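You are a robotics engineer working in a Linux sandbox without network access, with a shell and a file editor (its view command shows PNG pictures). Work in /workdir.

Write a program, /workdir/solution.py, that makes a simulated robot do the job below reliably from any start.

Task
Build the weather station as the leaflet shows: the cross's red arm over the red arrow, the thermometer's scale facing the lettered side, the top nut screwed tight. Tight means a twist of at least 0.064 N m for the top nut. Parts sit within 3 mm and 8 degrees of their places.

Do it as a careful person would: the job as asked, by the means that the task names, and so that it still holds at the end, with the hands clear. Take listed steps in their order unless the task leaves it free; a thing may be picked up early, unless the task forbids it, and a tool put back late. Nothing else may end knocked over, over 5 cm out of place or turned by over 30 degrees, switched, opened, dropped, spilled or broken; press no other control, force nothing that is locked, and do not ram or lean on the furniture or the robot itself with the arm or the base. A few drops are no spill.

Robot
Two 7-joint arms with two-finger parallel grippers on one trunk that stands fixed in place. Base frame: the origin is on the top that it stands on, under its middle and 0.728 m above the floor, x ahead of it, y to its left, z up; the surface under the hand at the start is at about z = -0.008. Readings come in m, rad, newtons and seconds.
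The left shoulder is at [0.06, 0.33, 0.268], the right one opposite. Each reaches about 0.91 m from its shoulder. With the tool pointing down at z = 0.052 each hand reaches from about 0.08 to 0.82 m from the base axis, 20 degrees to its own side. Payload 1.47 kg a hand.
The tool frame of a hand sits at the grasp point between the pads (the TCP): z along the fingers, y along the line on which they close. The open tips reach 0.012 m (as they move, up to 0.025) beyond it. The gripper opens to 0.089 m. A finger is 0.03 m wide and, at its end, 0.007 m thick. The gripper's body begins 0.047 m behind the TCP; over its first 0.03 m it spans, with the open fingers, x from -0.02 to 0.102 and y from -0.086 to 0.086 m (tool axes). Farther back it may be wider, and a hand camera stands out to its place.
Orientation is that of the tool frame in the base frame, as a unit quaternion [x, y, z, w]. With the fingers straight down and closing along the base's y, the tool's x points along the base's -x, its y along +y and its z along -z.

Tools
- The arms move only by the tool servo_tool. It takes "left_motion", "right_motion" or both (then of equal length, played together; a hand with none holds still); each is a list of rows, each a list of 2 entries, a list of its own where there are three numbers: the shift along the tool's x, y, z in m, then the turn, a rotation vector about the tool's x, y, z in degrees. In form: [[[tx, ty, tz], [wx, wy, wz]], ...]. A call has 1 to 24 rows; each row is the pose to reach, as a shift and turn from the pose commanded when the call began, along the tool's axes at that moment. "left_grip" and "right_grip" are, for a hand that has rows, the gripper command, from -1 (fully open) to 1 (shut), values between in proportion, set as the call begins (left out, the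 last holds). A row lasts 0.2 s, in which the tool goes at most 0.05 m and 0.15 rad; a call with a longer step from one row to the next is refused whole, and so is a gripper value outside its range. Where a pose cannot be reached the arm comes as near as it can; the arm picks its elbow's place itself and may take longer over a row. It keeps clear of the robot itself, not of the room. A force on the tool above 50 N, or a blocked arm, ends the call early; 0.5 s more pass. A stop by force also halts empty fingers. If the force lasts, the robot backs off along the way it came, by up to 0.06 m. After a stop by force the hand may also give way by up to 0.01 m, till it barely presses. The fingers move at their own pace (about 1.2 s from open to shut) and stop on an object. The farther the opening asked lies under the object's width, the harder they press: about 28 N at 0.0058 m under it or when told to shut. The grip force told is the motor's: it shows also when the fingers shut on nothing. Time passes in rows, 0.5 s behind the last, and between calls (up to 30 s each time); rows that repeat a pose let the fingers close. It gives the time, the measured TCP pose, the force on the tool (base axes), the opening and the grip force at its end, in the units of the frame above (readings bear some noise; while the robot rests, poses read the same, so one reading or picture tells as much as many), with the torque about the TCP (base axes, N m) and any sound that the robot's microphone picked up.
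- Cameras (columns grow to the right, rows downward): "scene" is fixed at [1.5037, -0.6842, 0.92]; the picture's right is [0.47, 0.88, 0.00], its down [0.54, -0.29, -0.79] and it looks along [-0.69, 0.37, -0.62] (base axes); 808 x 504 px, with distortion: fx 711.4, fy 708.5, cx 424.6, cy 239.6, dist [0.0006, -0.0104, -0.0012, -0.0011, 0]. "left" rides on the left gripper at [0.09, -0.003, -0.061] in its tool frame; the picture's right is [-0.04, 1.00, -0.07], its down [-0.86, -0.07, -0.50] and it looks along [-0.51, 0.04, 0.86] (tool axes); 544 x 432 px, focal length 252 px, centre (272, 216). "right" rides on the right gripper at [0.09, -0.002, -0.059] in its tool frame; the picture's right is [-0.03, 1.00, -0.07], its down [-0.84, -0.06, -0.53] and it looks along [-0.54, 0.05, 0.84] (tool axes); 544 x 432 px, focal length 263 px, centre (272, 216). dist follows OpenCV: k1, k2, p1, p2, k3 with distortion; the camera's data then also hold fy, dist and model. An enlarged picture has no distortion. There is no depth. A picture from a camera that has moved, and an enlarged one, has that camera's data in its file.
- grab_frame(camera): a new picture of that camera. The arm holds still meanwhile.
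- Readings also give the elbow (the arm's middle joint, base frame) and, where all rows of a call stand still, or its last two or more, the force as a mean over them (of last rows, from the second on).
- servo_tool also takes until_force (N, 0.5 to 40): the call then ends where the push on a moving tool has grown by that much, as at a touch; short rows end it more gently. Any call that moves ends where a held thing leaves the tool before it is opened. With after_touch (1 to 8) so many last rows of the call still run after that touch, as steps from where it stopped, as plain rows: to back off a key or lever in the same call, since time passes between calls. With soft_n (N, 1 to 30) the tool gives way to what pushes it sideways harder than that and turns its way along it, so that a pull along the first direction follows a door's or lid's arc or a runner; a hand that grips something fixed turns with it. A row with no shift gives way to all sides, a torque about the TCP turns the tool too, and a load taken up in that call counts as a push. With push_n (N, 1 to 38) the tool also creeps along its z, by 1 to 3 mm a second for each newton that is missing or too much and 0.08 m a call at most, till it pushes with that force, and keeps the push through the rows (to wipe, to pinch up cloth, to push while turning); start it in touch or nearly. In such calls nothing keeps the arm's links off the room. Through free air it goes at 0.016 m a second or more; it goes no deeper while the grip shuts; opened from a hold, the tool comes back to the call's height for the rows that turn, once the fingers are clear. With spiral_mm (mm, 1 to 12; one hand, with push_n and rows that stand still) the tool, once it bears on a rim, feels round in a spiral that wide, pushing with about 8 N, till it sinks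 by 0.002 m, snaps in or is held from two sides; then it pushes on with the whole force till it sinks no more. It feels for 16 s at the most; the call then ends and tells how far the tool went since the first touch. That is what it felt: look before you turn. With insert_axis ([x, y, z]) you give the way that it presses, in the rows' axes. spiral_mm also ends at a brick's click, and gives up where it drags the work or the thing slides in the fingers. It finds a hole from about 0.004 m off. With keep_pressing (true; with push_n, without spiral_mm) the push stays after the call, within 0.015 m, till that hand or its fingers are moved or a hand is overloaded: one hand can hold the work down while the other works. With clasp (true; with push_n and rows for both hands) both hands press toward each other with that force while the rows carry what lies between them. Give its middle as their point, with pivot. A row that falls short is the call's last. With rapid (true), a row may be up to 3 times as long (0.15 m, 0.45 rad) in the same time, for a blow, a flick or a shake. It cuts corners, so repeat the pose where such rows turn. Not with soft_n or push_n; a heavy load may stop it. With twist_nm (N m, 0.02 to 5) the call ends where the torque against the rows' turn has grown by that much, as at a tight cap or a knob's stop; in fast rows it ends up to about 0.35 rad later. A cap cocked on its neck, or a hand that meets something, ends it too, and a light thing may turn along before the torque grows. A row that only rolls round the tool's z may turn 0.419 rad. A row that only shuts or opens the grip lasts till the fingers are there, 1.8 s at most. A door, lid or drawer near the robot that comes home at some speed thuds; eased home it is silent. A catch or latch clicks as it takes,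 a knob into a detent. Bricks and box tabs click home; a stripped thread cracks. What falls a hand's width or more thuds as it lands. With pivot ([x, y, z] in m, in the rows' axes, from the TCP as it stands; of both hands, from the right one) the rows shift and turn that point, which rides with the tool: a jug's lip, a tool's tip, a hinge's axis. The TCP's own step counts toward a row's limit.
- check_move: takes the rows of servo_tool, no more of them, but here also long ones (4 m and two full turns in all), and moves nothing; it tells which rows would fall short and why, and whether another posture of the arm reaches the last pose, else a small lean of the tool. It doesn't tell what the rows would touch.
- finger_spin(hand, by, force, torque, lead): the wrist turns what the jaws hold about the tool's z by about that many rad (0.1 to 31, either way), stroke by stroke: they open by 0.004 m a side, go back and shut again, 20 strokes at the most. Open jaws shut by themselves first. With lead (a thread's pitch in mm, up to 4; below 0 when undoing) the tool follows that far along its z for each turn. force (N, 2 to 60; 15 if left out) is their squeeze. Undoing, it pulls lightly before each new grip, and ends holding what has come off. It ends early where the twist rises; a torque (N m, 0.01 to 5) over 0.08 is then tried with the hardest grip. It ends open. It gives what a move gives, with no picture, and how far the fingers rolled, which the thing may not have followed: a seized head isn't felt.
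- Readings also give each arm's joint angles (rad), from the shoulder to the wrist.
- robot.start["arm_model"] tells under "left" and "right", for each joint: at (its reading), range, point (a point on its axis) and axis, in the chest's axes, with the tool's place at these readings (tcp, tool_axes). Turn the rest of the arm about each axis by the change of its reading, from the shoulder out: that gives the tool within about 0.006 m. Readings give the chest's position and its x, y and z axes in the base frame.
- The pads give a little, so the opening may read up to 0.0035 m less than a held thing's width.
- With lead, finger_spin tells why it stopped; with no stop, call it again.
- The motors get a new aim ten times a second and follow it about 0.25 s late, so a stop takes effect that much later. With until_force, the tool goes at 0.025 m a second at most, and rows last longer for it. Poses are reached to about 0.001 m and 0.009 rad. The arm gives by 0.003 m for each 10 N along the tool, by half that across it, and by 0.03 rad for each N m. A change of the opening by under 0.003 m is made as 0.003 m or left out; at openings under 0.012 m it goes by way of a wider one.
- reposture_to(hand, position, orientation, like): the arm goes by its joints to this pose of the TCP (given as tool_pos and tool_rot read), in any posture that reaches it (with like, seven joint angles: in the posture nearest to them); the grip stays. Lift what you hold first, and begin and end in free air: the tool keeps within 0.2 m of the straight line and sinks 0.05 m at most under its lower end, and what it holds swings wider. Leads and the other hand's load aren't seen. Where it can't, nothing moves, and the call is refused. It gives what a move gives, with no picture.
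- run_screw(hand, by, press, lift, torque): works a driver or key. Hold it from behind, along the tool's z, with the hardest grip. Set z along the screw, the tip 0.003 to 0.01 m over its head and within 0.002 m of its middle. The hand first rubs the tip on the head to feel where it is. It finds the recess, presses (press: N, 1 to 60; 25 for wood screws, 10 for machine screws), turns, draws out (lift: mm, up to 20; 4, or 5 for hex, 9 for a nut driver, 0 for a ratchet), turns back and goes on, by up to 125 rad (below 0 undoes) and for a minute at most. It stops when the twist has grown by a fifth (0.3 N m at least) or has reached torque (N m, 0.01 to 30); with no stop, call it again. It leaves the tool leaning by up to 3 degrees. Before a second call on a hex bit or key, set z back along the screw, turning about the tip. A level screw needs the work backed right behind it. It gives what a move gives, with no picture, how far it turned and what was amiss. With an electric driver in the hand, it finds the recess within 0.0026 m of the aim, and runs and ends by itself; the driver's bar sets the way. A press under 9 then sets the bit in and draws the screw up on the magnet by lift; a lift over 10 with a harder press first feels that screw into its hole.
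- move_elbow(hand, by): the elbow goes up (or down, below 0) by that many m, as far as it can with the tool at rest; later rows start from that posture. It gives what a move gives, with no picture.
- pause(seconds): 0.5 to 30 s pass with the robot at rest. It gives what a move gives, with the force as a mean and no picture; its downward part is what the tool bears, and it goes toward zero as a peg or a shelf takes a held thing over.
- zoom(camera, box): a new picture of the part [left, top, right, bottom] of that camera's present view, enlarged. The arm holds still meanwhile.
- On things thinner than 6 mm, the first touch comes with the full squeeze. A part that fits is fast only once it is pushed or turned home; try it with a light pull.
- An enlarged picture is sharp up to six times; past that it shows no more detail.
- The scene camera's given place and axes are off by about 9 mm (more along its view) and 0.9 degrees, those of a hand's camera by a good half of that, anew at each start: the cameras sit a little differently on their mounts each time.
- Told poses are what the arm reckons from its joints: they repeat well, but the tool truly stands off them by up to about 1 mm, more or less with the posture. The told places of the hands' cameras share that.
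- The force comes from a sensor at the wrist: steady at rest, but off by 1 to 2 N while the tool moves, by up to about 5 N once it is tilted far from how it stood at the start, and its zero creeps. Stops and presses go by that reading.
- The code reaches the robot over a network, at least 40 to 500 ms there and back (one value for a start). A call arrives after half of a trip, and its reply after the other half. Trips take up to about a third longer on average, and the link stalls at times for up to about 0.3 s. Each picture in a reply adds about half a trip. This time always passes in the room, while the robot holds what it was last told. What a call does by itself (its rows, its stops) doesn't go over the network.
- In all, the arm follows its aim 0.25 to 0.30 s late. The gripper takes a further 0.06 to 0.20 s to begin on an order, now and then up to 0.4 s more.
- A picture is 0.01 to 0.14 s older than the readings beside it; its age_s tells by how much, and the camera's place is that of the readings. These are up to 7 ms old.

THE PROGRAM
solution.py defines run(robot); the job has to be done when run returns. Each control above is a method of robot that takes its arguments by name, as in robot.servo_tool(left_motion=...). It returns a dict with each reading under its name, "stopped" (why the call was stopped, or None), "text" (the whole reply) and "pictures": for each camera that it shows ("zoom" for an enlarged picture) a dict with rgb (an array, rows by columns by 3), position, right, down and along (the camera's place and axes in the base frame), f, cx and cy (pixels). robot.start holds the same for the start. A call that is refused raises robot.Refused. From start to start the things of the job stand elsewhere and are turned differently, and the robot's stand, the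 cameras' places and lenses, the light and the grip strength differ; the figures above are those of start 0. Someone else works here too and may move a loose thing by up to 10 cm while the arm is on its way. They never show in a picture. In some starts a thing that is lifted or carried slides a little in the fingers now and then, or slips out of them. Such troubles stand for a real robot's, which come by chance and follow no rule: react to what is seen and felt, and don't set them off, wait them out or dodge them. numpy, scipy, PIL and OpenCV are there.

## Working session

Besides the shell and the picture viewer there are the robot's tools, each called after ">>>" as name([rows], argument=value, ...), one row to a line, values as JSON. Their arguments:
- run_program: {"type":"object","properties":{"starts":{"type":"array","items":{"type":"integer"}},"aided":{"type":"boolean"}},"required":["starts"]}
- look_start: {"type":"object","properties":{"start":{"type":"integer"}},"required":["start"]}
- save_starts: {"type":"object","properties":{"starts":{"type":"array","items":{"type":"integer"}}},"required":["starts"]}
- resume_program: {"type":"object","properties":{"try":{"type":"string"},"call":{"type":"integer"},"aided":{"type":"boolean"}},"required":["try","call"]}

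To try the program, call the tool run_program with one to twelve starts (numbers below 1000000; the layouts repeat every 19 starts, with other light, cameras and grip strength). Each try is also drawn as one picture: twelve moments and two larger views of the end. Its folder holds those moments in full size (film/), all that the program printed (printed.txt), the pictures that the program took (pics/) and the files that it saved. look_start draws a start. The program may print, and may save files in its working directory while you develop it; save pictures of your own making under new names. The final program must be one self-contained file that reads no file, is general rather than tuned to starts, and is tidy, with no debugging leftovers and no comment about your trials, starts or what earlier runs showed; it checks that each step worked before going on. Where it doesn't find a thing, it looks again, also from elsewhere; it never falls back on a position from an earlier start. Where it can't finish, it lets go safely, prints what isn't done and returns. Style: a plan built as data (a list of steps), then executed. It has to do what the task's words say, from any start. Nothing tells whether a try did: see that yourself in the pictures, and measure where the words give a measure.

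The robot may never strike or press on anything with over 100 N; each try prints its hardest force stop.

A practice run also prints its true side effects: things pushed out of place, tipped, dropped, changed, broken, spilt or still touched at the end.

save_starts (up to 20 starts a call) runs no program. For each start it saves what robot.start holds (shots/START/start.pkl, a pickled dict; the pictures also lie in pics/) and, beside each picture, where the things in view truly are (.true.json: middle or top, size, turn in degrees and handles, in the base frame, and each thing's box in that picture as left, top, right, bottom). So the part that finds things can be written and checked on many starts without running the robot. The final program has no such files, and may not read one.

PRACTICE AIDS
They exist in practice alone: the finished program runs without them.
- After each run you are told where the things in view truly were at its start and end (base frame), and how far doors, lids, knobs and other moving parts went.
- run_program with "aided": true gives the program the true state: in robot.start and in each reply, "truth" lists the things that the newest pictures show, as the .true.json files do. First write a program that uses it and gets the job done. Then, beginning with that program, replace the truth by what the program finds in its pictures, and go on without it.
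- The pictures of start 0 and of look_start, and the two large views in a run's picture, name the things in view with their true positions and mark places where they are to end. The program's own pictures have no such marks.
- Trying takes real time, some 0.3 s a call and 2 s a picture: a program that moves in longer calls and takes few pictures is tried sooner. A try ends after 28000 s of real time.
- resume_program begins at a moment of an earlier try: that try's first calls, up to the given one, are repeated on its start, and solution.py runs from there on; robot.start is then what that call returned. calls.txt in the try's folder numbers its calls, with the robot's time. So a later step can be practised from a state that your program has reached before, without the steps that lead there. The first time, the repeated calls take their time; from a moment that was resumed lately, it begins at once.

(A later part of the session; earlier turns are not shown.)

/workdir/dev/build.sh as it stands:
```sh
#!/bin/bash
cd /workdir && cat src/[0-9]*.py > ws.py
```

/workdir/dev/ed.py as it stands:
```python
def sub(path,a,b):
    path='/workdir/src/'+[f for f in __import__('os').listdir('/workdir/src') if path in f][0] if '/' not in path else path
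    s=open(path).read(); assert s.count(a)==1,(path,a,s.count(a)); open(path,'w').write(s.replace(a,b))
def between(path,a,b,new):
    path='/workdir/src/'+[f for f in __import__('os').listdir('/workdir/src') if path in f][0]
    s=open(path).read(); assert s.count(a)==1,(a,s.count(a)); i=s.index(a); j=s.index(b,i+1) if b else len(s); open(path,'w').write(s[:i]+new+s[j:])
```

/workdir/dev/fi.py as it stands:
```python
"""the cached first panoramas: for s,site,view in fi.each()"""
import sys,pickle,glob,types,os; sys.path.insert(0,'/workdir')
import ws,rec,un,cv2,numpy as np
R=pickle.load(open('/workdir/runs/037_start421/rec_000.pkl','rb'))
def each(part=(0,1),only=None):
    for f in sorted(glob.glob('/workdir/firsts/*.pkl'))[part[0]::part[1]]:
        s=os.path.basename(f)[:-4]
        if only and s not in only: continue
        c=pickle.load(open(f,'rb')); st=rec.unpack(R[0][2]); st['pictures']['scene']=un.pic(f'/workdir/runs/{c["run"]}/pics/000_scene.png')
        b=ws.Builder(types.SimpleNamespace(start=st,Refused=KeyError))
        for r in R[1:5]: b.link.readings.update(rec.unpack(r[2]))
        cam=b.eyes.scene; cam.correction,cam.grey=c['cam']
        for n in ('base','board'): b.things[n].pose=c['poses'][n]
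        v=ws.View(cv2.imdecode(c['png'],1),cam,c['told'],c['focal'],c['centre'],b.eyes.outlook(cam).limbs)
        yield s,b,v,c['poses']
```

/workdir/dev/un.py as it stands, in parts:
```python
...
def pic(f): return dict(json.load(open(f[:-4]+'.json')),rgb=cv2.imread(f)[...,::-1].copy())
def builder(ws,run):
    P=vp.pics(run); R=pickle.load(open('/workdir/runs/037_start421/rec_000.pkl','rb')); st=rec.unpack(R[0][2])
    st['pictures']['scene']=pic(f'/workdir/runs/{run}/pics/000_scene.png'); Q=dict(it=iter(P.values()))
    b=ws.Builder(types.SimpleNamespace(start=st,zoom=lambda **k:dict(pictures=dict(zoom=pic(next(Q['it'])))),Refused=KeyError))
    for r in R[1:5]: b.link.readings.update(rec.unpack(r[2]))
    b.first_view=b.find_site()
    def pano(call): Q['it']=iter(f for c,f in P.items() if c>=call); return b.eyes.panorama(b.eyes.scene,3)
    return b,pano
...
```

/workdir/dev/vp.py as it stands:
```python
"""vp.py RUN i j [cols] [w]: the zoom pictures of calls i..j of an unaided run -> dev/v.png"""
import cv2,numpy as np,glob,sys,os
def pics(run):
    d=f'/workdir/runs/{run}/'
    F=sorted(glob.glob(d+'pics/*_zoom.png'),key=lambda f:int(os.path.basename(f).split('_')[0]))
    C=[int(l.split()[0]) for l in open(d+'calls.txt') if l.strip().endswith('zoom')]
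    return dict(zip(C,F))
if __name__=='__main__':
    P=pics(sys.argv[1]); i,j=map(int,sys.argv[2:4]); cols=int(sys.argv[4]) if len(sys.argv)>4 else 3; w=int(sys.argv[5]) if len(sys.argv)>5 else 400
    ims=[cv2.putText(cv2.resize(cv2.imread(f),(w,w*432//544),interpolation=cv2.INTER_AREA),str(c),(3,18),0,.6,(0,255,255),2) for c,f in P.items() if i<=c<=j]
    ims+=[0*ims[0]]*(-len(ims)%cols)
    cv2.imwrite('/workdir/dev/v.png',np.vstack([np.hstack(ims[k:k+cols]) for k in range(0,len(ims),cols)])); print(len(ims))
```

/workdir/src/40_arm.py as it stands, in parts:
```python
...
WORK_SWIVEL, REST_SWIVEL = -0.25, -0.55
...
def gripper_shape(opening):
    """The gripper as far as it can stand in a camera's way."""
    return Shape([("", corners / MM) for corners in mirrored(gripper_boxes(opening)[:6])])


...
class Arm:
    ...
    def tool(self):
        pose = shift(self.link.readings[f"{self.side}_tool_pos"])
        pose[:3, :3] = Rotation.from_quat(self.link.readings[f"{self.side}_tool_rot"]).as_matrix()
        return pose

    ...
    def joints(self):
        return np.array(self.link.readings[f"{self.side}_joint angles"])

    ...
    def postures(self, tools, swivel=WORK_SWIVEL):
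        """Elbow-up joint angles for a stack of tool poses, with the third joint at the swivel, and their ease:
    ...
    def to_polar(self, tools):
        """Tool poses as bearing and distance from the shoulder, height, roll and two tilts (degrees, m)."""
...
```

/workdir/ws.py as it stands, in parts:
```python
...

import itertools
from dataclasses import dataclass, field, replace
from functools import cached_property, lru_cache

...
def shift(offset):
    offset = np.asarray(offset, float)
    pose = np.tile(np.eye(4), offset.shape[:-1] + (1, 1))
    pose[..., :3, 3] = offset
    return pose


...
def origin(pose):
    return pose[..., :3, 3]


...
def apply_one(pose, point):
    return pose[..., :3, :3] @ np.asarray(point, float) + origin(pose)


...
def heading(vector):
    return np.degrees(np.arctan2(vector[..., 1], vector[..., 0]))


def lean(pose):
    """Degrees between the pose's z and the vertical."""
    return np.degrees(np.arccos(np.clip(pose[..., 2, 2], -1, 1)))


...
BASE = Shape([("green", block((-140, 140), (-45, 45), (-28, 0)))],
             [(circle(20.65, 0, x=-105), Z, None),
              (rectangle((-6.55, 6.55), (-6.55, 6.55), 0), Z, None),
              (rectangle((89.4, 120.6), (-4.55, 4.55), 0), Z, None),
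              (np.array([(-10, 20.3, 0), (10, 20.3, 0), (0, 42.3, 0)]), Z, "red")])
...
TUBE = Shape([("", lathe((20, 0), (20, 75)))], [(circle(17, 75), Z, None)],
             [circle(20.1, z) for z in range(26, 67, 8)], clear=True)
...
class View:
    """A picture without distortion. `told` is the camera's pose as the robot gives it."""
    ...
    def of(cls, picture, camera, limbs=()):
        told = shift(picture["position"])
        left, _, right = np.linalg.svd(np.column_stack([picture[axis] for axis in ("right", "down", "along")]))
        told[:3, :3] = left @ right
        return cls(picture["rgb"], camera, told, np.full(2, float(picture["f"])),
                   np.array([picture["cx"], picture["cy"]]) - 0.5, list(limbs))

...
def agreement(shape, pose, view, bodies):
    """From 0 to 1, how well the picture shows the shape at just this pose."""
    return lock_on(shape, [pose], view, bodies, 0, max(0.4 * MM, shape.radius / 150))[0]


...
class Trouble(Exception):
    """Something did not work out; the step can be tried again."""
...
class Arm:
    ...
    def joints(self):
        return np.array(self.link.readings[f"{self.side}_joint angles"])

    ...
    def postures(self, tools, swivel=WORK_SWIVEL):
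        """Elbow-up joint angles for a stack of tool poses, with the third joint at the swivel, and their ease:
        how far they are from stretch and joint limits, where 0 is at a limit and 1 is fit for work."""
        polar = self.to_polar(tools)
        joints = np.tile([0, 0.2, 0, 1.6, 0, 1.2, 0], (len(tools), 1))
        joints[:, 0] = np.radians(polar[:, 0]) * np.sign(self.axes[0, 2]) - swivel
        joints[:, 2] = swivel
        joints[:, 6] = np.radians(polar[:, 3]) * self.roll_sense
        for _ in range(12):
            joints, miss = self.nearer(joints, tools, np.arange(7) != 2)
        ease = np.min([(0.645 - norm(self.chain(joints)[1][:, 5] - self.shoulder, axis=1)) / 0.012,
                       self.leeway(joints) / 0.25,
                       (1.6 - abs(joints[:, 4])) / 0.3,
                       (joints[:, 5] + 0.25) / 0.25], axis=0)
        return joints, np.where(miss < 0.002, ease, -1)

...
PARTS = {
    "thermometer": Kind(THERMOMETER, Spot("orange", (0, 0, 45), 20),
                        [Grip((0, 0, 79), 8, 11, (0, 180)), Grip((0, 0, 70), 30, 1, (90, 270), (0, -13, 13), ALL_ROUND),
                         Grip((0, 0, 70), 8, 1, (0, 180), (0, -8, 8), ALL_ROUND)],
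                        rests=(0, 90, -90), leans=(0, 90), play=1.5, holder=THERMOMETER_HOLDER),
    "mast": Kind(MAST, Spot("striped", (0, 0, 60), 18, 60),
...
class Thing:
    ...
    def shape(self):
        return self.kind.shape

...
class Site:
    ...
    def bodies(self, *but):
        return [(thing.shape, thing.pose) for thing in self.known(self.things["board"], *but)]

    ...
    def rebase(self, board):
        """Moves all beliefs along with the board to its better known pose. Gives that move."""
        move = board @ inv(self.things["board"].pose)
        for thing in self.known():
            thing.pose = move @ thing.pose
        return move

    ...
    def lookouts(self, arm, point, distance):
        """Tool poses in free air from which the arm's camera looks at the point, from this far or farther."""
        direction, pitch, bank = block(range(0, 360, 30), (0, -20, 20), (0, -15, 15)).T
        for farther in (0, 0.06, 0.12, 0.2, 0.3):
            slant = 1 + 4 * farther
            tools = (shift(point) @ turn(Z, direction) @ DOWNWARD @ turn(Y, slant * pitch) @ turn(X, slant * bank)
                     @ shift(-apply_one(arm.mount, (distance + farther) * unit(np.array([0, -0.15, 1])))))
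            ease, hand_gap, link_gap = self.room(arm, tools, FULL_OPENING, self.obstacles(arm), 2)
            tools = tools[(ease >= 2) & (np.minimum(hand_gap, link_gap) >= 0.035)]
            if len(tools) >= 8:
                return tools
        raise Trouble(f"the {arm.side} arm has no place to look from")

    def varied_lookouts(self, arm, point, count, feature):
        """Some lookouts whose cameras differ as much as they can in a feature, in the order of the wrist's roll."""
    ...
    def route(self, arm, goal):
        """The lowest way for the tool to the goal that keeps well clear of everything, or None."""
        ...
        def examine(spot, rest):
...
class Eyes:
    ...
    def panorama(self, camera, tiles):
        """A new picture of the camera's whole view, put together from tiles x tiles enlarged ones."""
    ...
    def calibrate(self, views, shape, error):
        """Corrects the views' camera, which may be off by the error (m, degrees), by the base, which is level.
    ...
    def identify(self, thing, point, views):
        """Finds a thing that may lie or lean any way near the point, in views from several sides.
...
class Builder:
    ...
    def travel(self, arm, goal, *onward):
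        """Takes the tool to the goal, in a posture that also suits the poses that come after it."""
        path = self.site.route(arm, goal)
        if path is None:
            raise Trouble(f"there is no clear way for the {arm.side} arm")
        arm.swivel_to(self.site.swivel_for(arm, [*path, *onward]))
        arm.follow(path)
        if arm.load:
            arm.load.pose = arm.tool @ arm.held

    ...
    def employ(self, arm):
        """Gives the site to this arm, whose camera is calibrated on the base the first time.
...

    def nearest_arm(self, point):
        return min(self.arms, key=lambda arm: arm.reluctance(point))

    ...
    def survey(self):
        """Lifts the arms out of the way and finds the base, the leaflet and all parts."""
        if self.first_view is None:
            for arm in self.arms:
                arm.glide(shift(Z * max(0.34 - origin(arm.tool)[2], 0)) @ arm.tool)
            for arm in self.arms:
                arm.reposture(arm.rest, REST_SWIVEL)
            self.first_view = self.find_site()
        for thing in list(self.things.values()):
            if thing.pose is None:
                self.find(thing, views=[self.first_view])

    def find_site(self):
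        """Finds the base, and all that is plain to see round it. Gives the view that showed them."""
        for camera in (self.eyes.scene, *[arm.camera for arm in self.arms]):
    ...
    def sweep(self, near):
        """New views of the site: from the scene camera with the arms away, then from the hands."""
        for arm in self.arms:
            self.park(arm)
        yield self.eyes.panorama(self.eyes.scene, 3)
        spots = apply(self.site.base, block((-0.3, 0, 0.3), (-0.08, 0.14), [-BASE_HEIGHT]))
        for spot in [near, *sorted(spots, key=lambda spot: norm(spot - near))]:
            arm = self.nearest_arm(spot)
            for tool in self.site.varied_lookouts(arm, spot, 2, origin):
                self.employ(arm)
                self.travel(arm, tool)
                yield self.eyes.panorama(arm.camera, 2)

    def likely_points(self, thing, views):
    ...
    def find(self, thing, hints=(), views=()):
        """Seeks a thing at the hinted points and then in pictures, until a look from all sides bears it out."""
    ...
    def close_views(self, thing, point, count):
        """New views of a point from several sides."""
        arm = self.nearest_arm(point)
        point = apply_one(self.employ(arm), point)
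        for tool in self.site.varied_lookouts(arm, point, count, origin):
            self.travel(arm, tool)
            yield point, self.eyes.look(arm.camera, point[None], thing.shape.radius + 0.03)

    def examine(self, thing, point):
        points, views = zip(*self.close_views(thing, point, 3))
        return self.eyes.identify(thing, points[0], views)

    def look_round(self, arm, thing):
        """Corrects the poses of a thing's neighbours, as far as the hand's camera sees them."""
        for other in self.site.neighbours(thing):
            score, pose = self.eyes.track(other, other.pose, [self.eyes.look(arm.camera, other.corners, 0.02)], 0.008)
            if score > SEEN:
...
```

```bash
cd /workdir; export OMP_NUM_THREADS=1 OPENBLAS_NUM_THREADS=1; awk 'NR>=110 && NR<175 {printf "%s:%s ", $1, substr($4,1,1)}' runs/043_start460/calls.txt; echo; sed -n '/^class Arm/,/    @property/p' src/40_arm.py | grep -n "mount"; cat > /tmp/c.py <<'E'
import un,ws,vp; from ws import *
run='043_start460'; b,_=un.builder(ws,run); s=b.site; T=b.things['tube']; P=vp.pics(run); arm=b.arms[0]
def put(arm,t,sw=WORK_SWIVEL):
    r=b.link.readings; r[arm.side+'_tool_pos']=origin(t); r[arm.side+'_tool_rot']=Rotation.from_matrix(t[:3,:3]).as_quat(); r[arm.side+'_joint angles']=arm.postures(t[None],sw)[0][0]
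def view(c):
    v=View.of(un.pic(P[c]),arm.camera); v.limbs.append((gripper_shape(.089),v.told@inv(arm.mount))); return v
base=b.eyes.calibrate([view(c) for c in (16,18,20,25)],BASE,(0.005,0.5)); s.rebase(base)
for cs in ((30,34,36),(78,82,84)):
    V=[view(c) for c in cs]; sc,p=b.eyes.identify(T,np.array([.074,.238,.032]),V); print(round(sc,2),apply_one(p,T.shape.middle).round(3),lean(p).round(),[round(agreement(TUBE,p,v,s.bodies(T)),2) for v in V])
t=view(62).told@inv(arm.mount); put(arm,t); print(arm.to_polar(t).round(2),origin(t).round(3),arm.postures(t[None]))
L=[arm.rest]+list(s.varied_lookouts(arm,np.array([.074,.238,.032]),3,origin))
for d in (0,.33,.67,1):
    s.daring=d; print(d,''.join('.' if s.route(arm,g) is not None else 'X' for g in L))
E
dev/py /tmp/c.py; dev/py vp.py 043_start460 76 170 9 140
```

```text
110:z 111:s 112:s 113:s 114:s 115:z 116:s 117:s 118:s 119:z 120:s 121:z 122:s 123:r 124:s 125:s 126:z 127:z 128:s 129:z 130:s 131:s 132:s 133:s 134:s 135:z 136:z 137:z 138:s 139:z 140:s 141:s 142:s 143:s 144:s 145:s 146:z 147:s 148:s 149:s 150:z 151:s 152:z 153:s 154:s 155:s 156:s 157:s 158:s 159:s 160:s 161:r 162:z 163:z 164:z 165:z 166:z 167:z 168:z 169:z 170:z 171:s 172:z 173:s 174:z 
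18:        self.mount = inv(self.tool) @ View.of(self.camera.picture, self.camera).told
0.75 [0.075 0.238 0.032] 0.0 [0.68, 0.79, 0.8]
0.76 [0.075 0.238 0.032] 0.0 [0.68, 0.8, 0.79]
[168.46   0.23   0.21 -24.99  29.71  20.58] [-0.165  0.376  0.212] (array([[-2.2984213 , -0.40782879, -0.25      ,  2.49584834, -0.39842847,
         1.61436982,  0.10415217]]), array([2.65280664]))
0 ....
0.33 ....
0.67 ....
1 ....
36
```

View /workdir/dev/v.png

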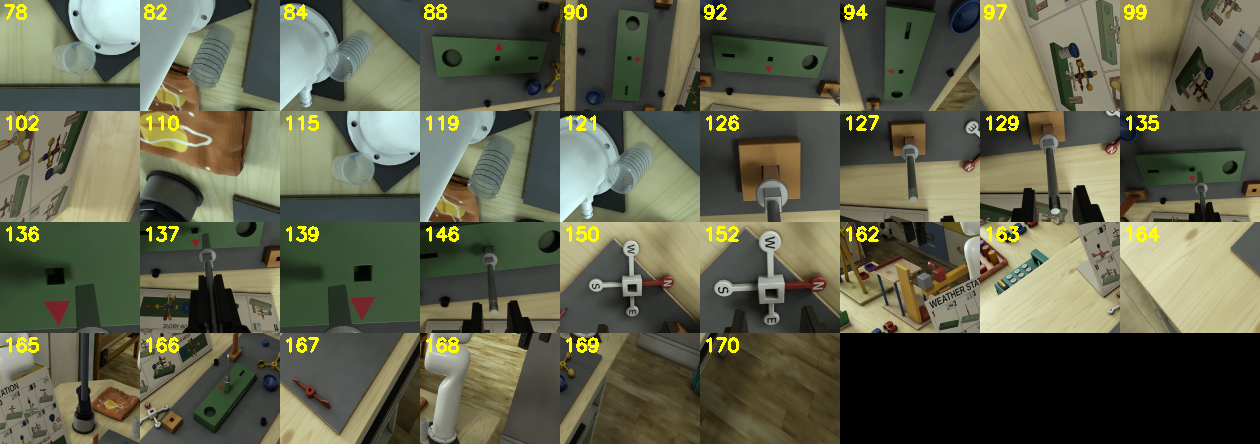

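```bash
cd /workdir; grep -n "class Trouble" -A3 src/*.py; cat > /tmp/e.py <<'E'
from ed import *
sub('00_head','import itertools\n','import itertools\nfrom contextlib import suppress\n')
sub('40_arm','''        how far they are from stretch and joint limits, where 0 is at a limit and 1 is fit for work."""''',
'''        how far they are from stretch, joint limits and the robot's back; 0 is at a limit and 1 is fit for work."""''')
sub('40_arm','''                       (joints[:, 5] + 0.25) / 0.25], axis=0)''','''                       (joints[:, 5] + 0.25) / 0.25,
                       (135 - abs(polar[:, 0])) / 10], axis=0)''')
sub('60_site','raise Trouble(f"the {arm.side} arm has no place to look from")','raise NoWay(f"the {arm.side} arm has no place to look from")')
sub('80_builder','raise Trouble(f"there is no clear way for the {arm.side} arm")','raise NoWay(f"there is no clear way for the {arm.side} arm")')
sub('80_builder','''    def examine(self, thing, point):
        points, views = zip(*self.close_views(thing, point, 3))
        return self.eyes.identify(thing, points[0], views)
''','''    def examine(self, thing, point):
        """Gives (agreement, pose) of the thing near a point. A point that cannot be looked at counts for nothing."""
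        try:
            points, views = zip(*self.close_views(thing, point, 3))
        except NoWay:
            return 0, shift(point)
        return self.eyes.identify(thing, points[0], views)
''')
sub('80_builder','''            for tool in self.site.varied_lookouts(arm, spot, 2, origin):
                self.employ(arm)
                self.travel(arm, tool)
                yield self.eyes.panorama(arm.camera, 2)
''','''            with suppress(NoWay):
                for tool in self.site.varied_lookouts(arm, spot, 2, origin):
                    self.employ(arm)
                    self.travel(arm, tool)
                    yield self.eyes.panorama(arm.camera, 2)
''')
sub('80_builder','''                self.find(thing, views=[self.first_view])
''','''                self.find(thing, views=[self.first_view])
                if thing.name == "leaflet":     # until it was found, the cameras had to keep too far from the base
                    self.forget_calibration()
''')
sub('80_builder','''    def nearest_arm(self, point):''','''    def forget_calibration(self):
        """Has the cameras of the empty hands calibrated anew before their next use."""
        for arm in self.arms:
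            if not arm.load:
                arm.board = None

    def nearest_arm(self, point):''')
sub('80_builder','''            for arm in self.arms:
                if attempt % 5 == 4 and not arm.load:
                    arm.board = None
''','''            if attempt % 5 == 4:
                self.forget_calibration()
''')
E
dev/py /tmp/e.py
```

```text
src/40_arm.py:11:class Trouble(Exception):
src/40_arm.py-12-    """Something did not work out; the step can be tried again."""
src/40_arm.py-13-
src/40_arm.py-14-
```

```bash
cd /workdir; cat > /tmp/e.py <<'E'
from ed import *
sub('40_arm','''    """Something did not work out; the step can be tried again."""
''','''    """Something did not work out; the step can be tried again."""


class NoWay(Trouble):
    """An arm has no safe way to where it should go, and has not set out."""
''')
E
grep -q "^class NoWay" src/40_arm.py || dev/py /tmp/e.py; bash dev/build.sh; awk 'length>120' src/*.py; diff dev/solution_043.py ws.py | grep -c '^[<>]'; grep -n "NoWay\|forget_calibration" ws.py; python3 -m pyflakes ws.py 2>&1 | head -3
export OMP_NUM_THREADS=1 OPENBLAS_NUM_THREADS=1; cat > /tmp/c.py <<'E'
import fi,ws; from ws import *
seen=set()
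for s,b,v,P in fi.each():
    if int(s)%19 in seen: continue
    seen.add(int(s)%19); o=[]
    for n,p in P.items():
        if p is not None and n in PARTS or n=='base':
            a=b.nearest_arm(origin(p)); o.append(round(float(heading(origin(p)-a.shoulder))))
    print(int(s)%19,min(o),max(o),end=' | ')
E
dev/py /tmp/c.py
```

```text
52
595:class NoWay(Trouble):
1415:        raise NoWay(f"the {arm.side} arm has no place to look from")
1815:            raise NoWay(f"there is no clear way for the {arm.side} arm")
1843:    def forget_calibration(self):
1866:                    self.forget_calibration()
1897:            with suppress(NoWay):
1944:        except NoWay:
2239:                self.forget_calibration()
python3.13: No module named pyflakes
5 -36 29 | 6 -20 38 | 7 -38 26 | 8 -36 24 | 11 -34 52 | 13 -23 35 | 15 -21 38 | 17 -42 33 | 18 -25 34 | 2 -33 25 | 10 -33 27 | 0 -28 70 | 4 -59 55 | 9 -42 49 | 3 -21 35 | 1 -48 38 | 12 -45 30 | 14 -42 29 | 16 -23 37 | 
```

```bash
cd /workdir; cp ws.py solution.py; cp ws.py dev/solution_044.py; rm -rf src_bak_044; cp -r src src_bak_044
```

```text
(no output)
```

>>> run_program(starts=[469,470,471,472,473,474,475,476,477,478,479,480])

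```text
start 469: the program ran to its end; ended at 936 s after 337 calls; force stops 0; side effects: none; picture: runs/044_start469/film.png
truly, at the start (base frame, m): mast middle [0.432, -0.215, 0.086], turned -87.0 degrees; direction cross middle [0.545, -0.352, 0.015], turned -87.0 degrees; spacer middle [0.661, -0.169, 0.015], turned 125.0 degrees; wind vane middle [0.694, -0.254, 0.02], turned -10.0 degrees; spacer middle [0.375, 0.348, 0.015], turned 120.0 degrees; wind cup rotor middle [0.532, 0.413, 0.016], turned -63.0 degrees; rain tube middle [0.384, 0.289, 0.045], turned -173.0 degrees; rain funnel middle [0.638, 0.213, 0.023], turned 104.0 degrees; thermometer middle [0.411, 0.179, 0.056], turned -87.0 degrees; top nut middle [0.538, 0.224, 0.015], turned -28.0 degrees; weather station base middle [0.511, -0.011, 0.021], turned 93.0 degrees; grey work board middle [0.531, -0.01, 0.013], turned 93.0 degrees; leaflet middle [0.202, -0.001, 0.131], turned 104.0 degrees; orange t-shirt middle [0.267, 0.568, 0.009], its own corners (two of the hem, then the upper outer ends) [[0.234, 0.676, 0.012], [0.309, 0.679, 0.006], [0.332, 0.602, 0.007], [0.202, 0.594, 0.009]], the middle of its top edge [0.257, 0.679, 0.007], 28% lying open
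truly, at the end (base frame, m): mast middle [0.511, -0.011, 0.092], turned -87.0 degrees; direction cross middle [0.511, -0.011, 0.085], turned 93.0 degrees; spacer middle [0.511, -0.011, 0.101], turned 138.0 degrees; wind vane middle [0.512, -0.011, 0.122], turned 17.0 degrees; spacer middle [0.511, -0.011, 0.133], turned 77.0 degrees; wind cup rotor middle [0.504, -0.023, 0.155], turned -120.0 degrees; rain tube middle [0.517, -0.116, 0.055], turned 150.0 degrees; rain funnel middle [0.517, -0.116, 0.098], turned 78.0 degrees; thermometer middle [0.506, 0.094, 0.062], turned 93.0 degrees; top nut middle [0.511, -0.011, 0.166], turned -57.0 degrees; orange t-shirt middle [0.267, 0.568, 0.009], its own corners (two of the hem, then the upper outer ends) [[0.234, 0.676, 0.012], [0.309, 0.679, 0.006], [0.332, 0.602, 0.007], [0.202, 0.594, 0.009]], the middle of its top edge [0.257, 0.679, 0.007], 28% lying open
The mast is in its place.
The cross is in its place.
Trouble: the lower spacer was not where it had been
The lower spacer is in its place.
The vane is in its place.
The upper spacer is in its place.
The rotor is in its place.
The nut is in its place.
The tube is in its place.
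The funnel is in its place.
The thermometer is in its place.
The weather station is built.

start 470: the program ran to its end; ended at 1001 s after 427 calls; force stops 0; side effects: none; picture: runs/044_start470/film.png
truly, at the start (base frame, m): mast middle [0.482, -0.519, 0.08], turned -167.0 degrees; direction cross middle [0.512, -0.652, 0.009], turned 90.0 degrees; spacer middle [0.64, -0.408, 0.009], turned -32.0 degrees; wind vane middle [0.753, -0.598, 0.014], turned -118.0 degrees; spacer middle [0.562, 0.013, 0.009], turned 37.0 degrees; wind cup rotor middle [0.402, 0.004, 0.015], turned 89.0 degrees; rain tube middle [0.665, -0.173, 0.039], turned 111.0 degrees; rain funnel middle [0.582, 0.089, 0.017], turned 54.0 degrees; thermometer middle [0.445, -0.126, 0.05], turned -85.0 degrees; top nut middle [0.518, -0.113, 0.009], turned -39.0 degrees; leaflet middle [0.278, -0.393, 0.125], turned 98.0 degrees; weather station base middle [0.553, -0.312, 0.015], turned 95.0 degrees; grey work board middle [0.573, -0.31, 0.007], turned 95.0 degrees; orange t-shirt middle [0.285, 0.257, 0.003], its own corners (two of the hem, then the upper outer ends) [[0.247, 0.364, 0.006], [0.322, 0.37, 0.0], [0.348, 0.293, 0.001], [0.219, 0.28, 0.003]], the middle of its top edge [0.27, 0.367, 0.001], 28% lying open
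truly, at the end (base frame, m): mast middle [0.553, -0.312, 0.086], turned -178.0 degrees; direction cross middle [0.553, -0.311, 0.079], turned 92.0 degrees; spacer middle [0.553, -0.312, 0.127], turned -28.0 degrees; wind vane middle [0.553, -0.312, 0.116], turned -133.0 degrees; spacer middle [0.553, -0.312, 0.095], turned -5.0 degrees; wind cup rotor middle [0.563, -0.302, 0.149], turned 46.0 degrees; rain tube middle [0.563, -0.416, 0.049], turned 60.0 degrees; rain funnel middle [0.563, -0.416, 0.092], turned -4.0 degrees; thermometer middle [0.543, -0.207, 0.056], turned 95.0 degrees; top nut middle [0.553, -0.312, 0.16], turned -73.0 degrees; leaflet middle [0.278, -0.393, 0.125], turned 98.0 degrees
The mast is in its place.
Trouble: the cross was not where it had been
The cross is in its place.
The lower spacer is in its place.
The vane is in its place.
The upper spacer is in its place.
The rotor is in its place.
The nut is in its place.
Trouble: the tube did not go home
The tube is in its place.
The funnel is in its place.
The thermometer is in its place.
The weather station is built.

start 471: the program ran to its end; ended at 1010 s after 357 calls; force stops 0; side effects: none; picture: runs/044_start471/film.png
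truly, at the start (base frame, m): mast middle [0.344, -0.166, 0.084], turned 75.0 degrees; direction cross middle [0.321, -0.348, 0.013], turned -88.0 degrees; spacer middle [0.624, -0.101, 0.013], turned 69.0 degrees; wind vane middle [0.538, -0.33, 0.018], turned 16.0 degrees; spacer middle [0.527, 0.282, 0.013], turned 61.0 degrees; wind cup rotor middle [0.633, 0.281, 0.019], turned -24.0 degrees; rain tube middle [0.389, 0.459, 0.033], turned 142.0 degrees; rain funnel middle [0.645, 0.119, 0.02], turned -93.0 degrees; thermometer middle [0.442, 0.216, 0.054], turned -104.0 degrees; top nut middle [0.546, 0.374, 0.013], turned 83.0 degrees; leaflet middle [0.221, 0.136, 0.129], turned 73.0 degrees; grey work board middle [0.5, 0.0, 0.01], turned 76.0 degrees; weather station base middle [0.481, 0.005, 0.019], turned 76.0 degrees
truly, at the end (base frame, m): mast middle [0.481, 0.005, 0.09], turned 162.0 degrees; direction cross middle [0.481, 0.006, 0.083], turned 73.0 degrees; spacer middle [0.481, 0.006, 0.131], turned 73.0 degrees; wind vane middle [0.481, 0.006, 0.12], turned 57.0 degrees; spacer middle [0.481, 0.005, 0.099], turned 12.0 degrees; wind cup rotor middle [0.488, -0.007, 0.153], turned -61.0 degrees; rain tube middle [0.455, -0.097, 0.052], turned -82.0 degrees; rain funnel middle [0.455, -0.097, 0.095], turned -167.0 degrees; thermometer middle [0.507, 0.107, 0.06], turned 76.0 degrees; top nut middle [0.481, 0.005, 0.164], turned 27.0 degrees
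Trouble: reposture_to was refused: it found no way there; nothing moved
The mast is in its place.
The cross is in its place.
The lower spacer is in its place.
The vane is in its place.
The upper spacer is in its place.
The rotor is in its place.
Trouble: the nut was not where it had been
The nut is in its place.
The tube is in its place.
The funnel is in its place.
The thermometer is in its place.
The weather station is built.

start 472: the program ran to its end; ended at 790 s after 315 calls; force stops 0; side effects: none; picture: runs/044_start472/film.png
truly, at the start (base frame, m): mast middle [0.422, -0.208, 0.079], turned -89.0 degrees; direction cross middle [0.449, -0.351, 0.008], turned 47.0 degrees; spacer middle [0.507, -0.192, 0.008], turned -74.0 degrees; wind vane middle [0.662, -0.316, 0.013], turned 71.0 degrees; spacer middle [0.46, 0.221, 0.008], turned 68.0 degrees; wind cup rotor middle [0.609, 0.334, 0.013], turned 109.0 degrees; rain tube middle [0.365, 0.353, 0.037], turned -106.0 degrees; rain funnel middle [0.289, 0.248, 0.006], turned -102.0 degrees; thermometer middle [0.415, 0.187, 0.049], turned -89.0 degrees; top nut middle [0.601, 0.137, 0.008], turned -31.0 degrees; weather station base middle [0.508, -0.006, 0.014], turned 91.0 degrees; grey work board middle [0.528, -0.006, 0.005], turned 91.0 degrees; leaflet middle [0.211, -0.072, 0.123], turned 93.0 degrees
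truly, at the end (base frame, m): mast middle [0.506, -0.007, 0.085], turned -94.0 degrees; direction cross middle [0.506, -0.007, 0.078], turned 86.0 degrees; spacer middle [0.506, -0.007, 0.093], turned -63.0 degrees; wind vane middle [0.506, -0.006, 0.114], turned 100.0 degrees; spacer middle [0.506, -0.007, 0.125], turned 32.0 degrees; wind cup rotor middle [0.511, 0.007, 0.147], turned 71.0 degrees; rain tube middle [0.506, -0.112, 0.047], turned -152.0 degrees; rain funnel middle [0.506, -0.112, 0.09], turned -162.0 degrees; thermometer middle [0.507, 0.099, 0.055], turned 89.0 degrees; top nut middle [0.506, -0.007, 0.159], turned -50.0 degrees; orange t-shirt middle [0.286, 0.582, 0.001], its own corners (two of the hem, then the upper outer ends) [[0.256, 0.691, 0.004], [0.332, 0.691, -0.002], [0.352, 0.613, 0.0], [0.222, 0.61, 0.001]], the middle of its top edge [0.279, 0.693, 0.0], 28% lying open
The mast is in its place.
The cross is in its place.
The lower spacer is in its place.
The vane is in its place.
The upper spacer is in its place.
The rotor is in its place.
The nut is in its place.
The tube is in its place.
The funnel is in its place.
The thermometer is in its place.
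The weather station is built.

start 473: the program ran to its end; ended at 839 s after 357 calls; force stops 0; side effects: none; picture: runs/044_start473/film.png
truly, at the start (base frame, m): mast middle [0.421, -0.513, 0.079], turned 3.0 degrees; direction cross middle [0.444, -0.674, 0.008], turned 149.0 degrees; spacer middle [0.597, -0.313, 0.008], turned 85.0 degrees; wind vane middle [0.636, -0.55, 0.013], turned -31.0 degrees; spacer middle [0.376, -0.19, 0.008], turned 51.0 degrees; wind cup rotor middle [0.631, -0.009, 0.014], turned -24.0 degrees; rain tube middle [0.448, -0.059, 0.037], turned 148.0 degrees; rain funnel middle [0.631, -0.194, 0.015], turned -92.0 degrees; thermometer middle [0.407, -0.118, 0.049], turned -88.0 degrees; top nut middle [0.395, -0.263, 0.008], turned 95.0 degrees; leaflet middle [0.22, -0.255, 0.123], turned 92.0 degrees; weather station base middle [0.504, -0.31, 0.014], turned 92.0 degrees; grey work board middle [0.524, -0.309, 0.005], turned 92.0 degrees; orange t-shirt middle [0.27, 0.274, 0.001], its own corners (two of the hem, then the upper outer ends) [[0.238, 0.382, 0.004], [0.314, 0.384, -0.002], [0.335, 0.306, 0.0], [0.206, 0.301, 0.001]], the middle of its top edge [0.261, 0.385, 0.0], 28% lying open
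truly, at the end (base frame, m): mast middle [0.504, -0.31, 0.085], turned -2.0 degrees; direction cross middle [0.504, -0.31, 0.078], turned 88.0 degrees; spacer middle [0.504, -0.311, 0.094], turned 80.0 degrees; wind vane middle [0.505, -0.31, 0.114], turned -18.0 degrees; spacer middle [0.504, -0.31, 0.125], turned 20.0 degrees; wind cup rotor middle [0.511, -0.323, 0.147], turned -59.0 degrees; rain tube middle [0.508, -0.416, 0.047], turned 87.0 degrees; rain funnel middle [0.509, -0.416, 0.09], turned -149.0 degrees; thermometer middle [0.5, -0.206, 0.055], turned 92.0 degrees; top nut middle [0.504, -0.31, 0.159], turned 59.0 degrees; leaflet middle [0.22, -0.255, 0.123], turned 92.0 degrees
The mast is in its place.
The cross is in its place.
The lower spacer is in its place.
The vane is in its place.
The upper spacer is in its place.
The rotor is in its place.
Trouble: the nut was not where it had been
The nut is in its place.
The tube is in its place.
The funnel is in its place.
The thermometer is in its place.
The weather station is built.

start 474: the program ran to its end; ended at 904 s after 318 calls; force stops 0; side effects: none; picture: runs/044_start474/film.png
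truly, at the start (base frame, m): mast middle [0.426, -0.236, 0.08], turned -172.0 degrees; direction cross middle [0.427, -0.381, 0.009], turned -87.0 degrees; spacer middle [0.687, -0.008, 0.009], turned -69.0 degrees; wind vane middle [0.64, -0.311, 0.014], turned 151.0 degrees; spacer middle [0.471, 0.177, 0.009], turned -161.0 degrees; wind cup rotor middle [0.612, 0.257, 0.015], turned -169.0 degrees; rain tube middle [0.472, 0.318, 0.038], turned -3.0 degrees; rain funnel middle [0.351, 0.332, 0.013], turned -126.0 degrees; thermometer middle [0.426, 0.159, 0.05], turned -90.0 degrees; top nut middle [0.451, 0.417, 0.0], turned 88.0 degrees; weather station base middle [0.516, -0.036, 0.015], turned 90.0 degrees; leaflet middle [0.221, 0.026, 0.125], turned 94.0 degrees; grey work board middle [0.536, -0.036, 0.006], turned 90.0 degrees
truly, at the end (base frame, m): mast middle [0.516, -0.036, 0.086], turned 180.0 degrees; direction cross middle [0.516, -0.036, 0.079], turned 90.0 degrees; spacer middle [0.516, -0.036, 0.095], turned -54.0 degrees; wind vane middle [0.515, -0.036, 0.116], turned 180.0 degrees; spacer middle [0.515, -0.036, 0.127], turned -178.0 degrees; wind cup rotor middle [0.502, -0.032, 0.149], turned 163.0 degrees; rain tube middle [0.516, -0.142, 0.048], turned -50.0 degrees; rain funnel middle [0.516, -0.142, 0.091], turned 166.0 degrees; thermometer middle [0.517, 0.068, 0.056], turned 90.0 degrees; top nut middle [0.516, -0.036, 0.16], turned 31.0 degrees; orange t-shirt middle [0.304, 0.555, 0.003], its own corners (two of the hem, then the upper outer ends) [[0.276, 0.665, 0.005], [0.352, 0.664, 0.0], [0.37, 0.585, 0.001], [0.241, 0.585, 0.003]], the middle of its top edge [0.3, 0.667, 0.001], 28% lying open
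The mast is in its place.
The cross is in its place.
The lower spacer is in its place.
The vane is in its place.
The upper spacer is in its place.
The rotor is in its place.
The nut is in its place.
The tube is in its place.
The funnel is in its place.
The thermometer is in its place.
The weather station is built.

start 475: the program ran to its end; ended at 1441 s after 512 calls; force stops 0; side effects: none; picture: runs/044_start475/film.png
truly, at the start (base frame, m): mast middle [0.3, -0.055, 0.08], turned -178.0 degrees; direction cross middle [0.16, -0.079, 0.009], turned -135.0 degrees; spacer middle [0.447, -0.205, 0.009], turned 130.0 degrees; wind vane middle [0.27, -0.307, 0.014], turned 173.0 degrees; spacer middle [0.697, -0.17, 0.009], turned -159.0 degrees; wind cup rotor middle [0.897, -0.17, 0.015], turned -44.0 degrees; rain tube middle [0.599, 0.026, 0.038], turned 50.0 degrees; rain funnel middle [0.769, -0.042, 0.016], turned 95.0 degrees; thermometer middle [0.689, 0.009, 0.05], turned -169.0 degrees; top nut middle [0.751, 0.063, 0.009], turned -95.0 degrees; leaflet middle [0.48, 0.171, 0.125], turned 9.0 degrees; weather station base middle [0.512, -0.111, 0.015], turned 9.0 degrees; grey work board middle [0.515, -0.131, 0.006], turned 9.0 degrees
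truly, at the end (base frame, m): mast middle [0.512, -0.111, 0.086], turned 96.0 degrees; direction cross middle [0.512, -0.111, 0.079], turned 7.0 degrees; spacer middle [0.512, -0.111, 0.095], turned 121.0 degrees; wind vane middle [0.511, -0.112, 0.116], turned -160.0 degrees; wind cup rotor middle [0.514, -0.097, 0.149], turned 81.0 degrees; rain tube middle [0.409, -0.128, 0.048], turned -101.0 degrees; rain funnel middle [0.409, -0.129, 0.091], turned 27.0 degrees; thermometer middle [0.616, -0.095, 0.056], turned 10.0 degrees; top nut middle [0.512, -0.111, 0.16], turned -69.0 degrees; toy crane crank middle [0.443, 0.617, 0.17], turned to -0.0 degrees (shut 0.0, open 720.0); toy crane jib middle [0.457, 0.579, 0.137], turned to 0.0 degrees (shut 0.0, open 90.0)
truly, parts that move: toy crane crank turns from 0 (shut) to 720 (open) degrees: -0 at the start, -0 to -0 on the way, -0 at the end; toy crane jib turns from 0 (shut) to 90 (open) degrees: 0 at the start, 0 to 0 on the way, 0 at the end
The mast is in its place.
The cross is in its place.
The lower spacer is in its place.
The vane is in its place.
The upper spacer is in its place.
The rotor is in its place.
The nut is in its place.
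The tube is in its place.
The funnel is in its place.
Trouble: the thermometer has to be taken another way
Trouble: the thermometer has moved in the fingers
Trouble: the thermometer has to be taken anew
The thermometer is in its place.
The weather station is built.

start 476: the program ran to its end; ended at 812 s after 317 calls; force stops 0; side effects: none; picture: runs/044_start476/film.png
truly, at the start (base frame, m): mast middle [0.4, -0.563, 0.081], turned -100.0 degrees; direction cross middle [0.376, -0.703, 0.01], turned -112.0 degrees; spacer middle [0.501, -0.54, 0.01], turned 14.0 degrees; wind vane middle [0.63, -0.64, 0.015], turned 67.0 degrees; spacer middle [0.648, -0.301, 0.01], turned 79.0 degrees; wind cup rotor middle [0.674, 0.008, 0.016], turned -10.0 degrees; rain tube middle [0.452, 0.084, 0.031], turned -63.0 degrees; rain funnel middle [0.438, -0.022, 0.018], turned 75.0 degrees; thermometer middle [0.418, -0.169, 0.051], turned -93.0 degrees; top nut middle [0.654, -0.118, 0.01], turned -143.0 degrees; leaflet middle [0.229, -0.285, 0.126], turned 85.0 degrees; weather station base middle [0.499, -0.368, 0.016], turned 87.0 degrees; grey work board middle [0.519, -0.369, 0.008], turned 87.0 degrees; orange t-shirt middle [0.314, 0.233, 0.004], its own corners (two of the hem, then the upper outer ends) [[0.292, 0.344, 0.007], [0.367, 0.339, 0.001], [0.382, 0.26, 0.002], [0.253, 0.265, 0.004]], the middle of its top edge [0.315, 0.344, 0.002], 28% lying open
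truly, at the end (base frame, m): mast middle [0.499, -0.368, 0.087], turned -96.0 degrees; direction cross middle [0.499, -0.368, 0.08], turned 84.0 degrees; spacer middle [0.499, -0.367, 0.128], turned 38.0 degrees; wind vane middle [0.499, -0.367, 0.117], turned 83.0 degrees; spacer middle [0.499, -0.368, 0.096], turned 71.0 degrees; wind cup rotor middle [0.508, -0.379, 0.15], turned -52.0 degrees; rain tube middle [0.495, -0.473, 0.05], turned -131.0 degrees; rain funnel middle [0.495, -0.473, 0.093], turned 13.0 degrees; thermometer middle [0.504, -0.263, 0.057], turned 87.0 degrees; top nut middle [0.499, -0.368, 0.161], turned -172.0 degrees; leaflet middle [0.229, -0.285, 0.126], turned 85.0 degrees
The mast is in its place.
The cross is in its place.
The lower spacer is in its place.
The vane is in its place.
The upper spacer is in its place.
The rotor is in its place.
The nut is in its place.
The tube is in its place.
The funnel is in its place.
The thermometer is in its place.
The weather station is built.

start 477: the program ran to its end; ended at 802 s after 327 calls; force stops 0; side effects: none; picture: runs/044_start477/film.png
truly, at the start (base frame, m): mast middle [0.358, -0.298, 0.083], turned 160.0 degrees; direction cross middle [0.289, -0.435, 0.011], turned 100.0 degrees; spacer middle [0.531, -0.262, 0.011], turned -31.0 degrees; wind vane middle [0.488, -0.44, 0.016], turned 58.0 degrees; spacer middle [0.543, 0.249, 0.011], turned 99.0 degrees; wind cup rotor middle [0.721, 0.235, 0.017], turned 117.0 degrees; rain tube middle [0.535, 0.056, 0.041], turned 53.0 degrees; rain funnel middle [0.591, 0.316, 0.01], turned 122.0 degrees; thermometer middle [0.449, 0.087, 0.052], turned -103.0 degrees; top nut middle [0.475, 0.256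, 0.011], turned -8.0 degrees; weather station base middle [0.492, -0.124, 0.017], turned 77.0 degrees; grey work board middle [0.511, -0.128, 0.009], turned 77.0 degrees; leaflet middle [0.207, -0.025, 0.127], turned 68.0 degrees; orange t-shirt middle [0.421, 0.501, 0.005], its own corners (two of the hem, then the upper outer ends) [[0.419, 0.614, 0.008], [0.492, 0.595, 0.002], [0.492, 0.515, 0.004], [0.366, 0.544, 0.005]], the middle of its top edge [0.442, 0.61, 0.004], 28% lying open
truly, at the end (base frame, m): mast middle [0.492, -0.124, 0.089], turned 163.0 degrees; direction cross middle [0.492, -0.123, 0.081], turned 75.0 degrees; spacer middle [0.492, -0.124, 0.129], turned -24.0 degrees; wind vane middle [0.492, -0.123, 0.118], turned 89.0 degrees; spacer middle [0.492, -0.124, 0.097], turned 55.0 degrees; wind cup rotor middle [0.496, -0.11, 0.151], turned 73.0 degrees; rain tube middle [0.468, -0.226, 0.051], turned 42.0 degrees; rain funnel middle [0.469, -0.226, 0.094], turned 64.0 degrees; thermometer middle [0.516, -0.022, 0.058], turned 77.0 degrees; top nut middle [0.492, -0.124, 0.163], turned -46.0 degrees; orange t-shirt middle [0.421, 0.501, 0.005], its own corners (two of the hem, then the upper outer ends) [[0.419, 0.614, 0.008], [0.492, 0.595, 0.002], [0.492, 0.515, 0.004], [0.366, 0.544, 0.005]], the middle of its top edge [0.442, 0.61, 0.004], 28% lying open
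The mast is in its place.
The cross is in its place.
Trouble: the lower spacer has moved in the fingers
The lower spacer is in its place.
The vane is in its place.
The upper spacer is in its place.
The rotor is in its place.
The nut is in its place.
The tube is in its place.
The funnel is in its place.
The thermometer is in its place.
The weather station is built.

start 478: the program ran to its end; ended at 1452 s after 523 calls; force stops 0; side effects: none; picture: runs/044_start478/film.png
truly, at the start (base frame, m): mast middle [0.371, -0.204, 0.086], turned 178.0 degrees; direction cross middle [0.312, -0.372, 0.015], turned -133.0 degrees; spacer middle [0.402, -0.161, 0.015], turned 122.0 degrees; wind vane middle [0.549, -0.426, 0.02], turned -34.0 degrees; spacer middle [0.338, 0.25, 0.006], turned 129.0 degrees; wind cup rotor middle [0.685, 0.348, 0.02], turned -18.0 degrees; rain tube middle [0.438, 0.121, 0.044], turned -79.0 degrees; rain funnel middle [0.618, 0.182, 0.022], turned -42.0 degrees; thermometer middle [0.438, 0.185, 0.056], turned -100.0 degrees; top nut middle [0.571, 0.414, 0.006], turned -115.0 degrees; leaflet middle [0.197, -0.021, 0.13], turned 88.0 degrees; weather station base middle [0.494, -0.022, 0.021], turned 80.0 degrees; grey work board middle [0.513, -0.025, 0.012], turned 80.0 degrees
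truly, at the end (base frame, m): mast middle [0.494, -0.022, 0.092], turned -102.0 degrees; direction cross middle [0.493, -0.022, 0.085], turned 77.0 degrees; spacer middle [0.493, -0.021, 0.132], turned 131.0 degrees; wind vane middle [0.494, -0.021, 0.121], turned -4.0 degrees; spacer middle [0.494, -0.022, 0.1], turned 102.0 degrees; wind cup rotor middle [0.5, -0.034, 0.154], turned -61.0 degrees; rain tube middle [0.476, -0.126, 0.054], turned -113.0 degrees; rain funnel middle [0.476, -0.127, 0.097], turned -111.0 degrees; thermometer middle [0.512, 0.081, 0.062], turned 80.0 degrees; top nut middle [0.494, -0.022, 0.166], turned -159.0 degrees; orange t-shirt middle [0.385, 0.597, 0.008], its own corners (two of the hem, then the upper outer ends) [[0.376, 0.71, 0.011], [0.45, 0.696, 0.005], [0.455, 0.615, 0.007], [0.327, 0.636, 0.008]], the middle of its top edge [0.399, 0.707, 0.007], 28% lying open
The mast is in its place.
Trouble: the right arm did not get through: stopped in row 14 (right hand): the held thing left the tool; the commanded pose is now the measured one
Trouble: the right arm did not get through: stopped in row 17 (right hand): the held thing left the tool; the commanded pose is now the measured one
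Trouble: the cross has moved in the fingers
Trouble: the cross has moved in the fingers
Trouble: the cross has to be taken anew
The cross is in its place.
The lower spacer is in its place.
The vane is in its place.
The upper spacer is in its place.
The rotor is in its place.
Trouble: the nut did not run down its thread
Trouble: the nut did not run down its thread
Trouble: the nut did not run down its thread
The nut is in its place.
The tube is in its place.
The funnel is in its place.
The thermometer is in its place.
The weather station is built.

start 479: the program ran to its end; ended at 1899 s after 638 calls; force stops 0; side effects: none; picture: runs/044_start479/film.png
truly, at the start (base frame, m): mast middle [0.536, -0.214, 0.082], turned -38.0 degrees; direction cross middle [0.631, -0.317, 0.011], turned 100.0 degrees; spacer middle [0.541, 0.098, 0.011], turned 59.0 degrees; wind vane middle [0.765, -0.207, 0.016], turned -125.0 degrees; spacer middle [0.267, -0.05, 0.011], turned 165.0 degrees; wind cup rotor middle [0.281, 0.193, 0.017], turned 147.0 degrees; rain tube middle [0.074, 0.238, 0.032], turned -46.0 degrees; rain funnel middle [0.391, 0.147, 0.019], turned -80.0 degrees; thermometer middle [0.226, 0.03, 0.052], turned -38.0 degrees; top nut middle [0.16, 0.174, 0.011], turned 106.0 degrees; leaflet middle [0.246, -0.281, 0.127], turned 134.0 degrees; weather station base middle [0.435, -0.02, 0.017], turned 142.0 degrees; grey work board middle [0.447, -0.004, 0.009], turned 142.0 degrees
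truly, at the end (base frame, m): mast middle [0.435, -0.02, 0.088], turned -40.0 degrees; direction cross middle [0.435, -0.02, 0.081], turned 140.0 degrees; spacer middle [0.435, -0.021, 0.097], turned 33.0 degrees; wind vane middle [0.435, -0.021, 0.118], turned -40.0 degrees; spacer middle [0.435, -0.021, 0.129], turned 152.0 degrees; wind cup rotor middle [0.428, -0.009, 0.151], turned 124.0 degrees; rain tube middle [0.518, -0.085, 0.051], turned -86.0 degrees; rain funnel middle [0.518, -0.085, 0.094], turned -86.0 degrees; thermometer middle [0.352, 0.045, 0.058], turned 142.0 degrees; top nut middle [0.435, -0.02, 0.162], turned 65.0 degrees; leaflet middle [0.246, -0.281, 0.127], turned 134.0 degrees
The mast is in its place.
Trouble: the right arm did not get through: stopped in row 18 (right hand): the held thing left the tool; the commanded pose is now the measured one
Trouble: the left arm did not get through: stopped in row 5 (left hand): the held thing left the tool; the commanded pose is now the measured one
Trouble: the left arm did not get through: stopped in row 6 (left hand): the held thing left the tool; the commanded pose is now the measured one
Trouble: the cross was not where it had been
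The cross is in its place.
The lower spacer is in its place.
Trouble: the vane has to be taken another way
Trouble: the vane has to be taken another way
Trouble: the vane has to be taken another way
The vane is in its place.
The upper spacer is in its place.
The rotor is in its place.
The nut is in its place.
Trouble: the left arm did not get through: stopped in row 7 (left hand): the held thing left the tool; the commanded pose is now the measured one
The tube is in its place.
The funnel is in its place.
The thermometer is in its place.
The weather station is built.

start 480: the program ran to its end; ended at 1163 s after 442 calls; force stops 0; side effects: none; picture: runs/044_start480/film.png
truly, at the start (base frame, m): mast middle [0.371, -0.174, 0.079], turned 75.0 degrees; direction cross middle [0.313, -0.274, 0.008], turned -176.0 degrees; spacer middle [0.553, -0.207, 0.008], turned -16.0 degrees; wind vane middle [0.549, -0.294, 0.013], turned -102.0 degrees; spacer middle [0.645, 0.215, 0.008], turned 179.0 degrees; wind cup rotor middle [0.505, 0.276, 0.013], turned -146.0 degrees; rain tube middle [0.379, 0.197, 0.037], turned 44.0 degrees; rain funnel middle [0.394, 0.349, 0.015], turned 145.0 degrees; thermometer middle [0.425, 0.218, 0.049], turned -98.0 degrees; top nut middle [0.59, 0.159, 0.008], turned -124.0 degrees; leaflet middle [0.192, 0.115, 0.123], turned 81.0 degrees; weather station base middle [0.488, 0.012, 0.014], turned 82.0 degrees; grey work board middle [0.508, 0.009, 0.005], turned 82.0 degrees
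truly, at the end (base frame, m): mast middle [0.488, 0.012, 0.085], turned 81.0 degrees; direction cross middle [0.488, 0.012, 0.078], turned 82.0 degrees; spacer middle [0.488, 0.013, 0.125], turned 1.0 degrees; wind vane middle [0.488, 0.012, 0.114], turned -67.0 degrees; spacer middle [0.488, 0.012, 0.093], turned 142.0 degrees; wind cup rotor middle [0.474, 0.01, 0.147], turned -171.0 degrees; rain tube middle [0.474, -0.092, 0.047], turned 9.0 degrees; rain funnel middle [0.474, -0.091, 0.09], turned 86.0 degrees; thermometer middle [0.502, 0.116, 0.055], turned 82.0 degrees; top nut middle [0.488, 0.012, 0.159], turned -145.0 degrees
The mast is in its place.
Trouble: the right arm did not get through: stopped in row 8 (right hand): the held thing left the tool; the commanded pose is now the measured one
Trouble: the right arm did not get through: stopped in row 5 (right hand): the held thing left the tool; the commanded pose is now the measured one
Trouble: the right arm did not get through: stopped in row 15 (right hand): the held thing left the tool; the commanded pose is now the measured one
The cross is in its place.
The lower spacer is in its place.
Trouble: the vane was not where it had been
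The vane is in its place.
The upper spacer is in its place.
The rotor is in its place.
The nut is in its place.
The tube is in its place.
The funnel is in its place.
The thermometer is in its place.
The weather station is built.
```

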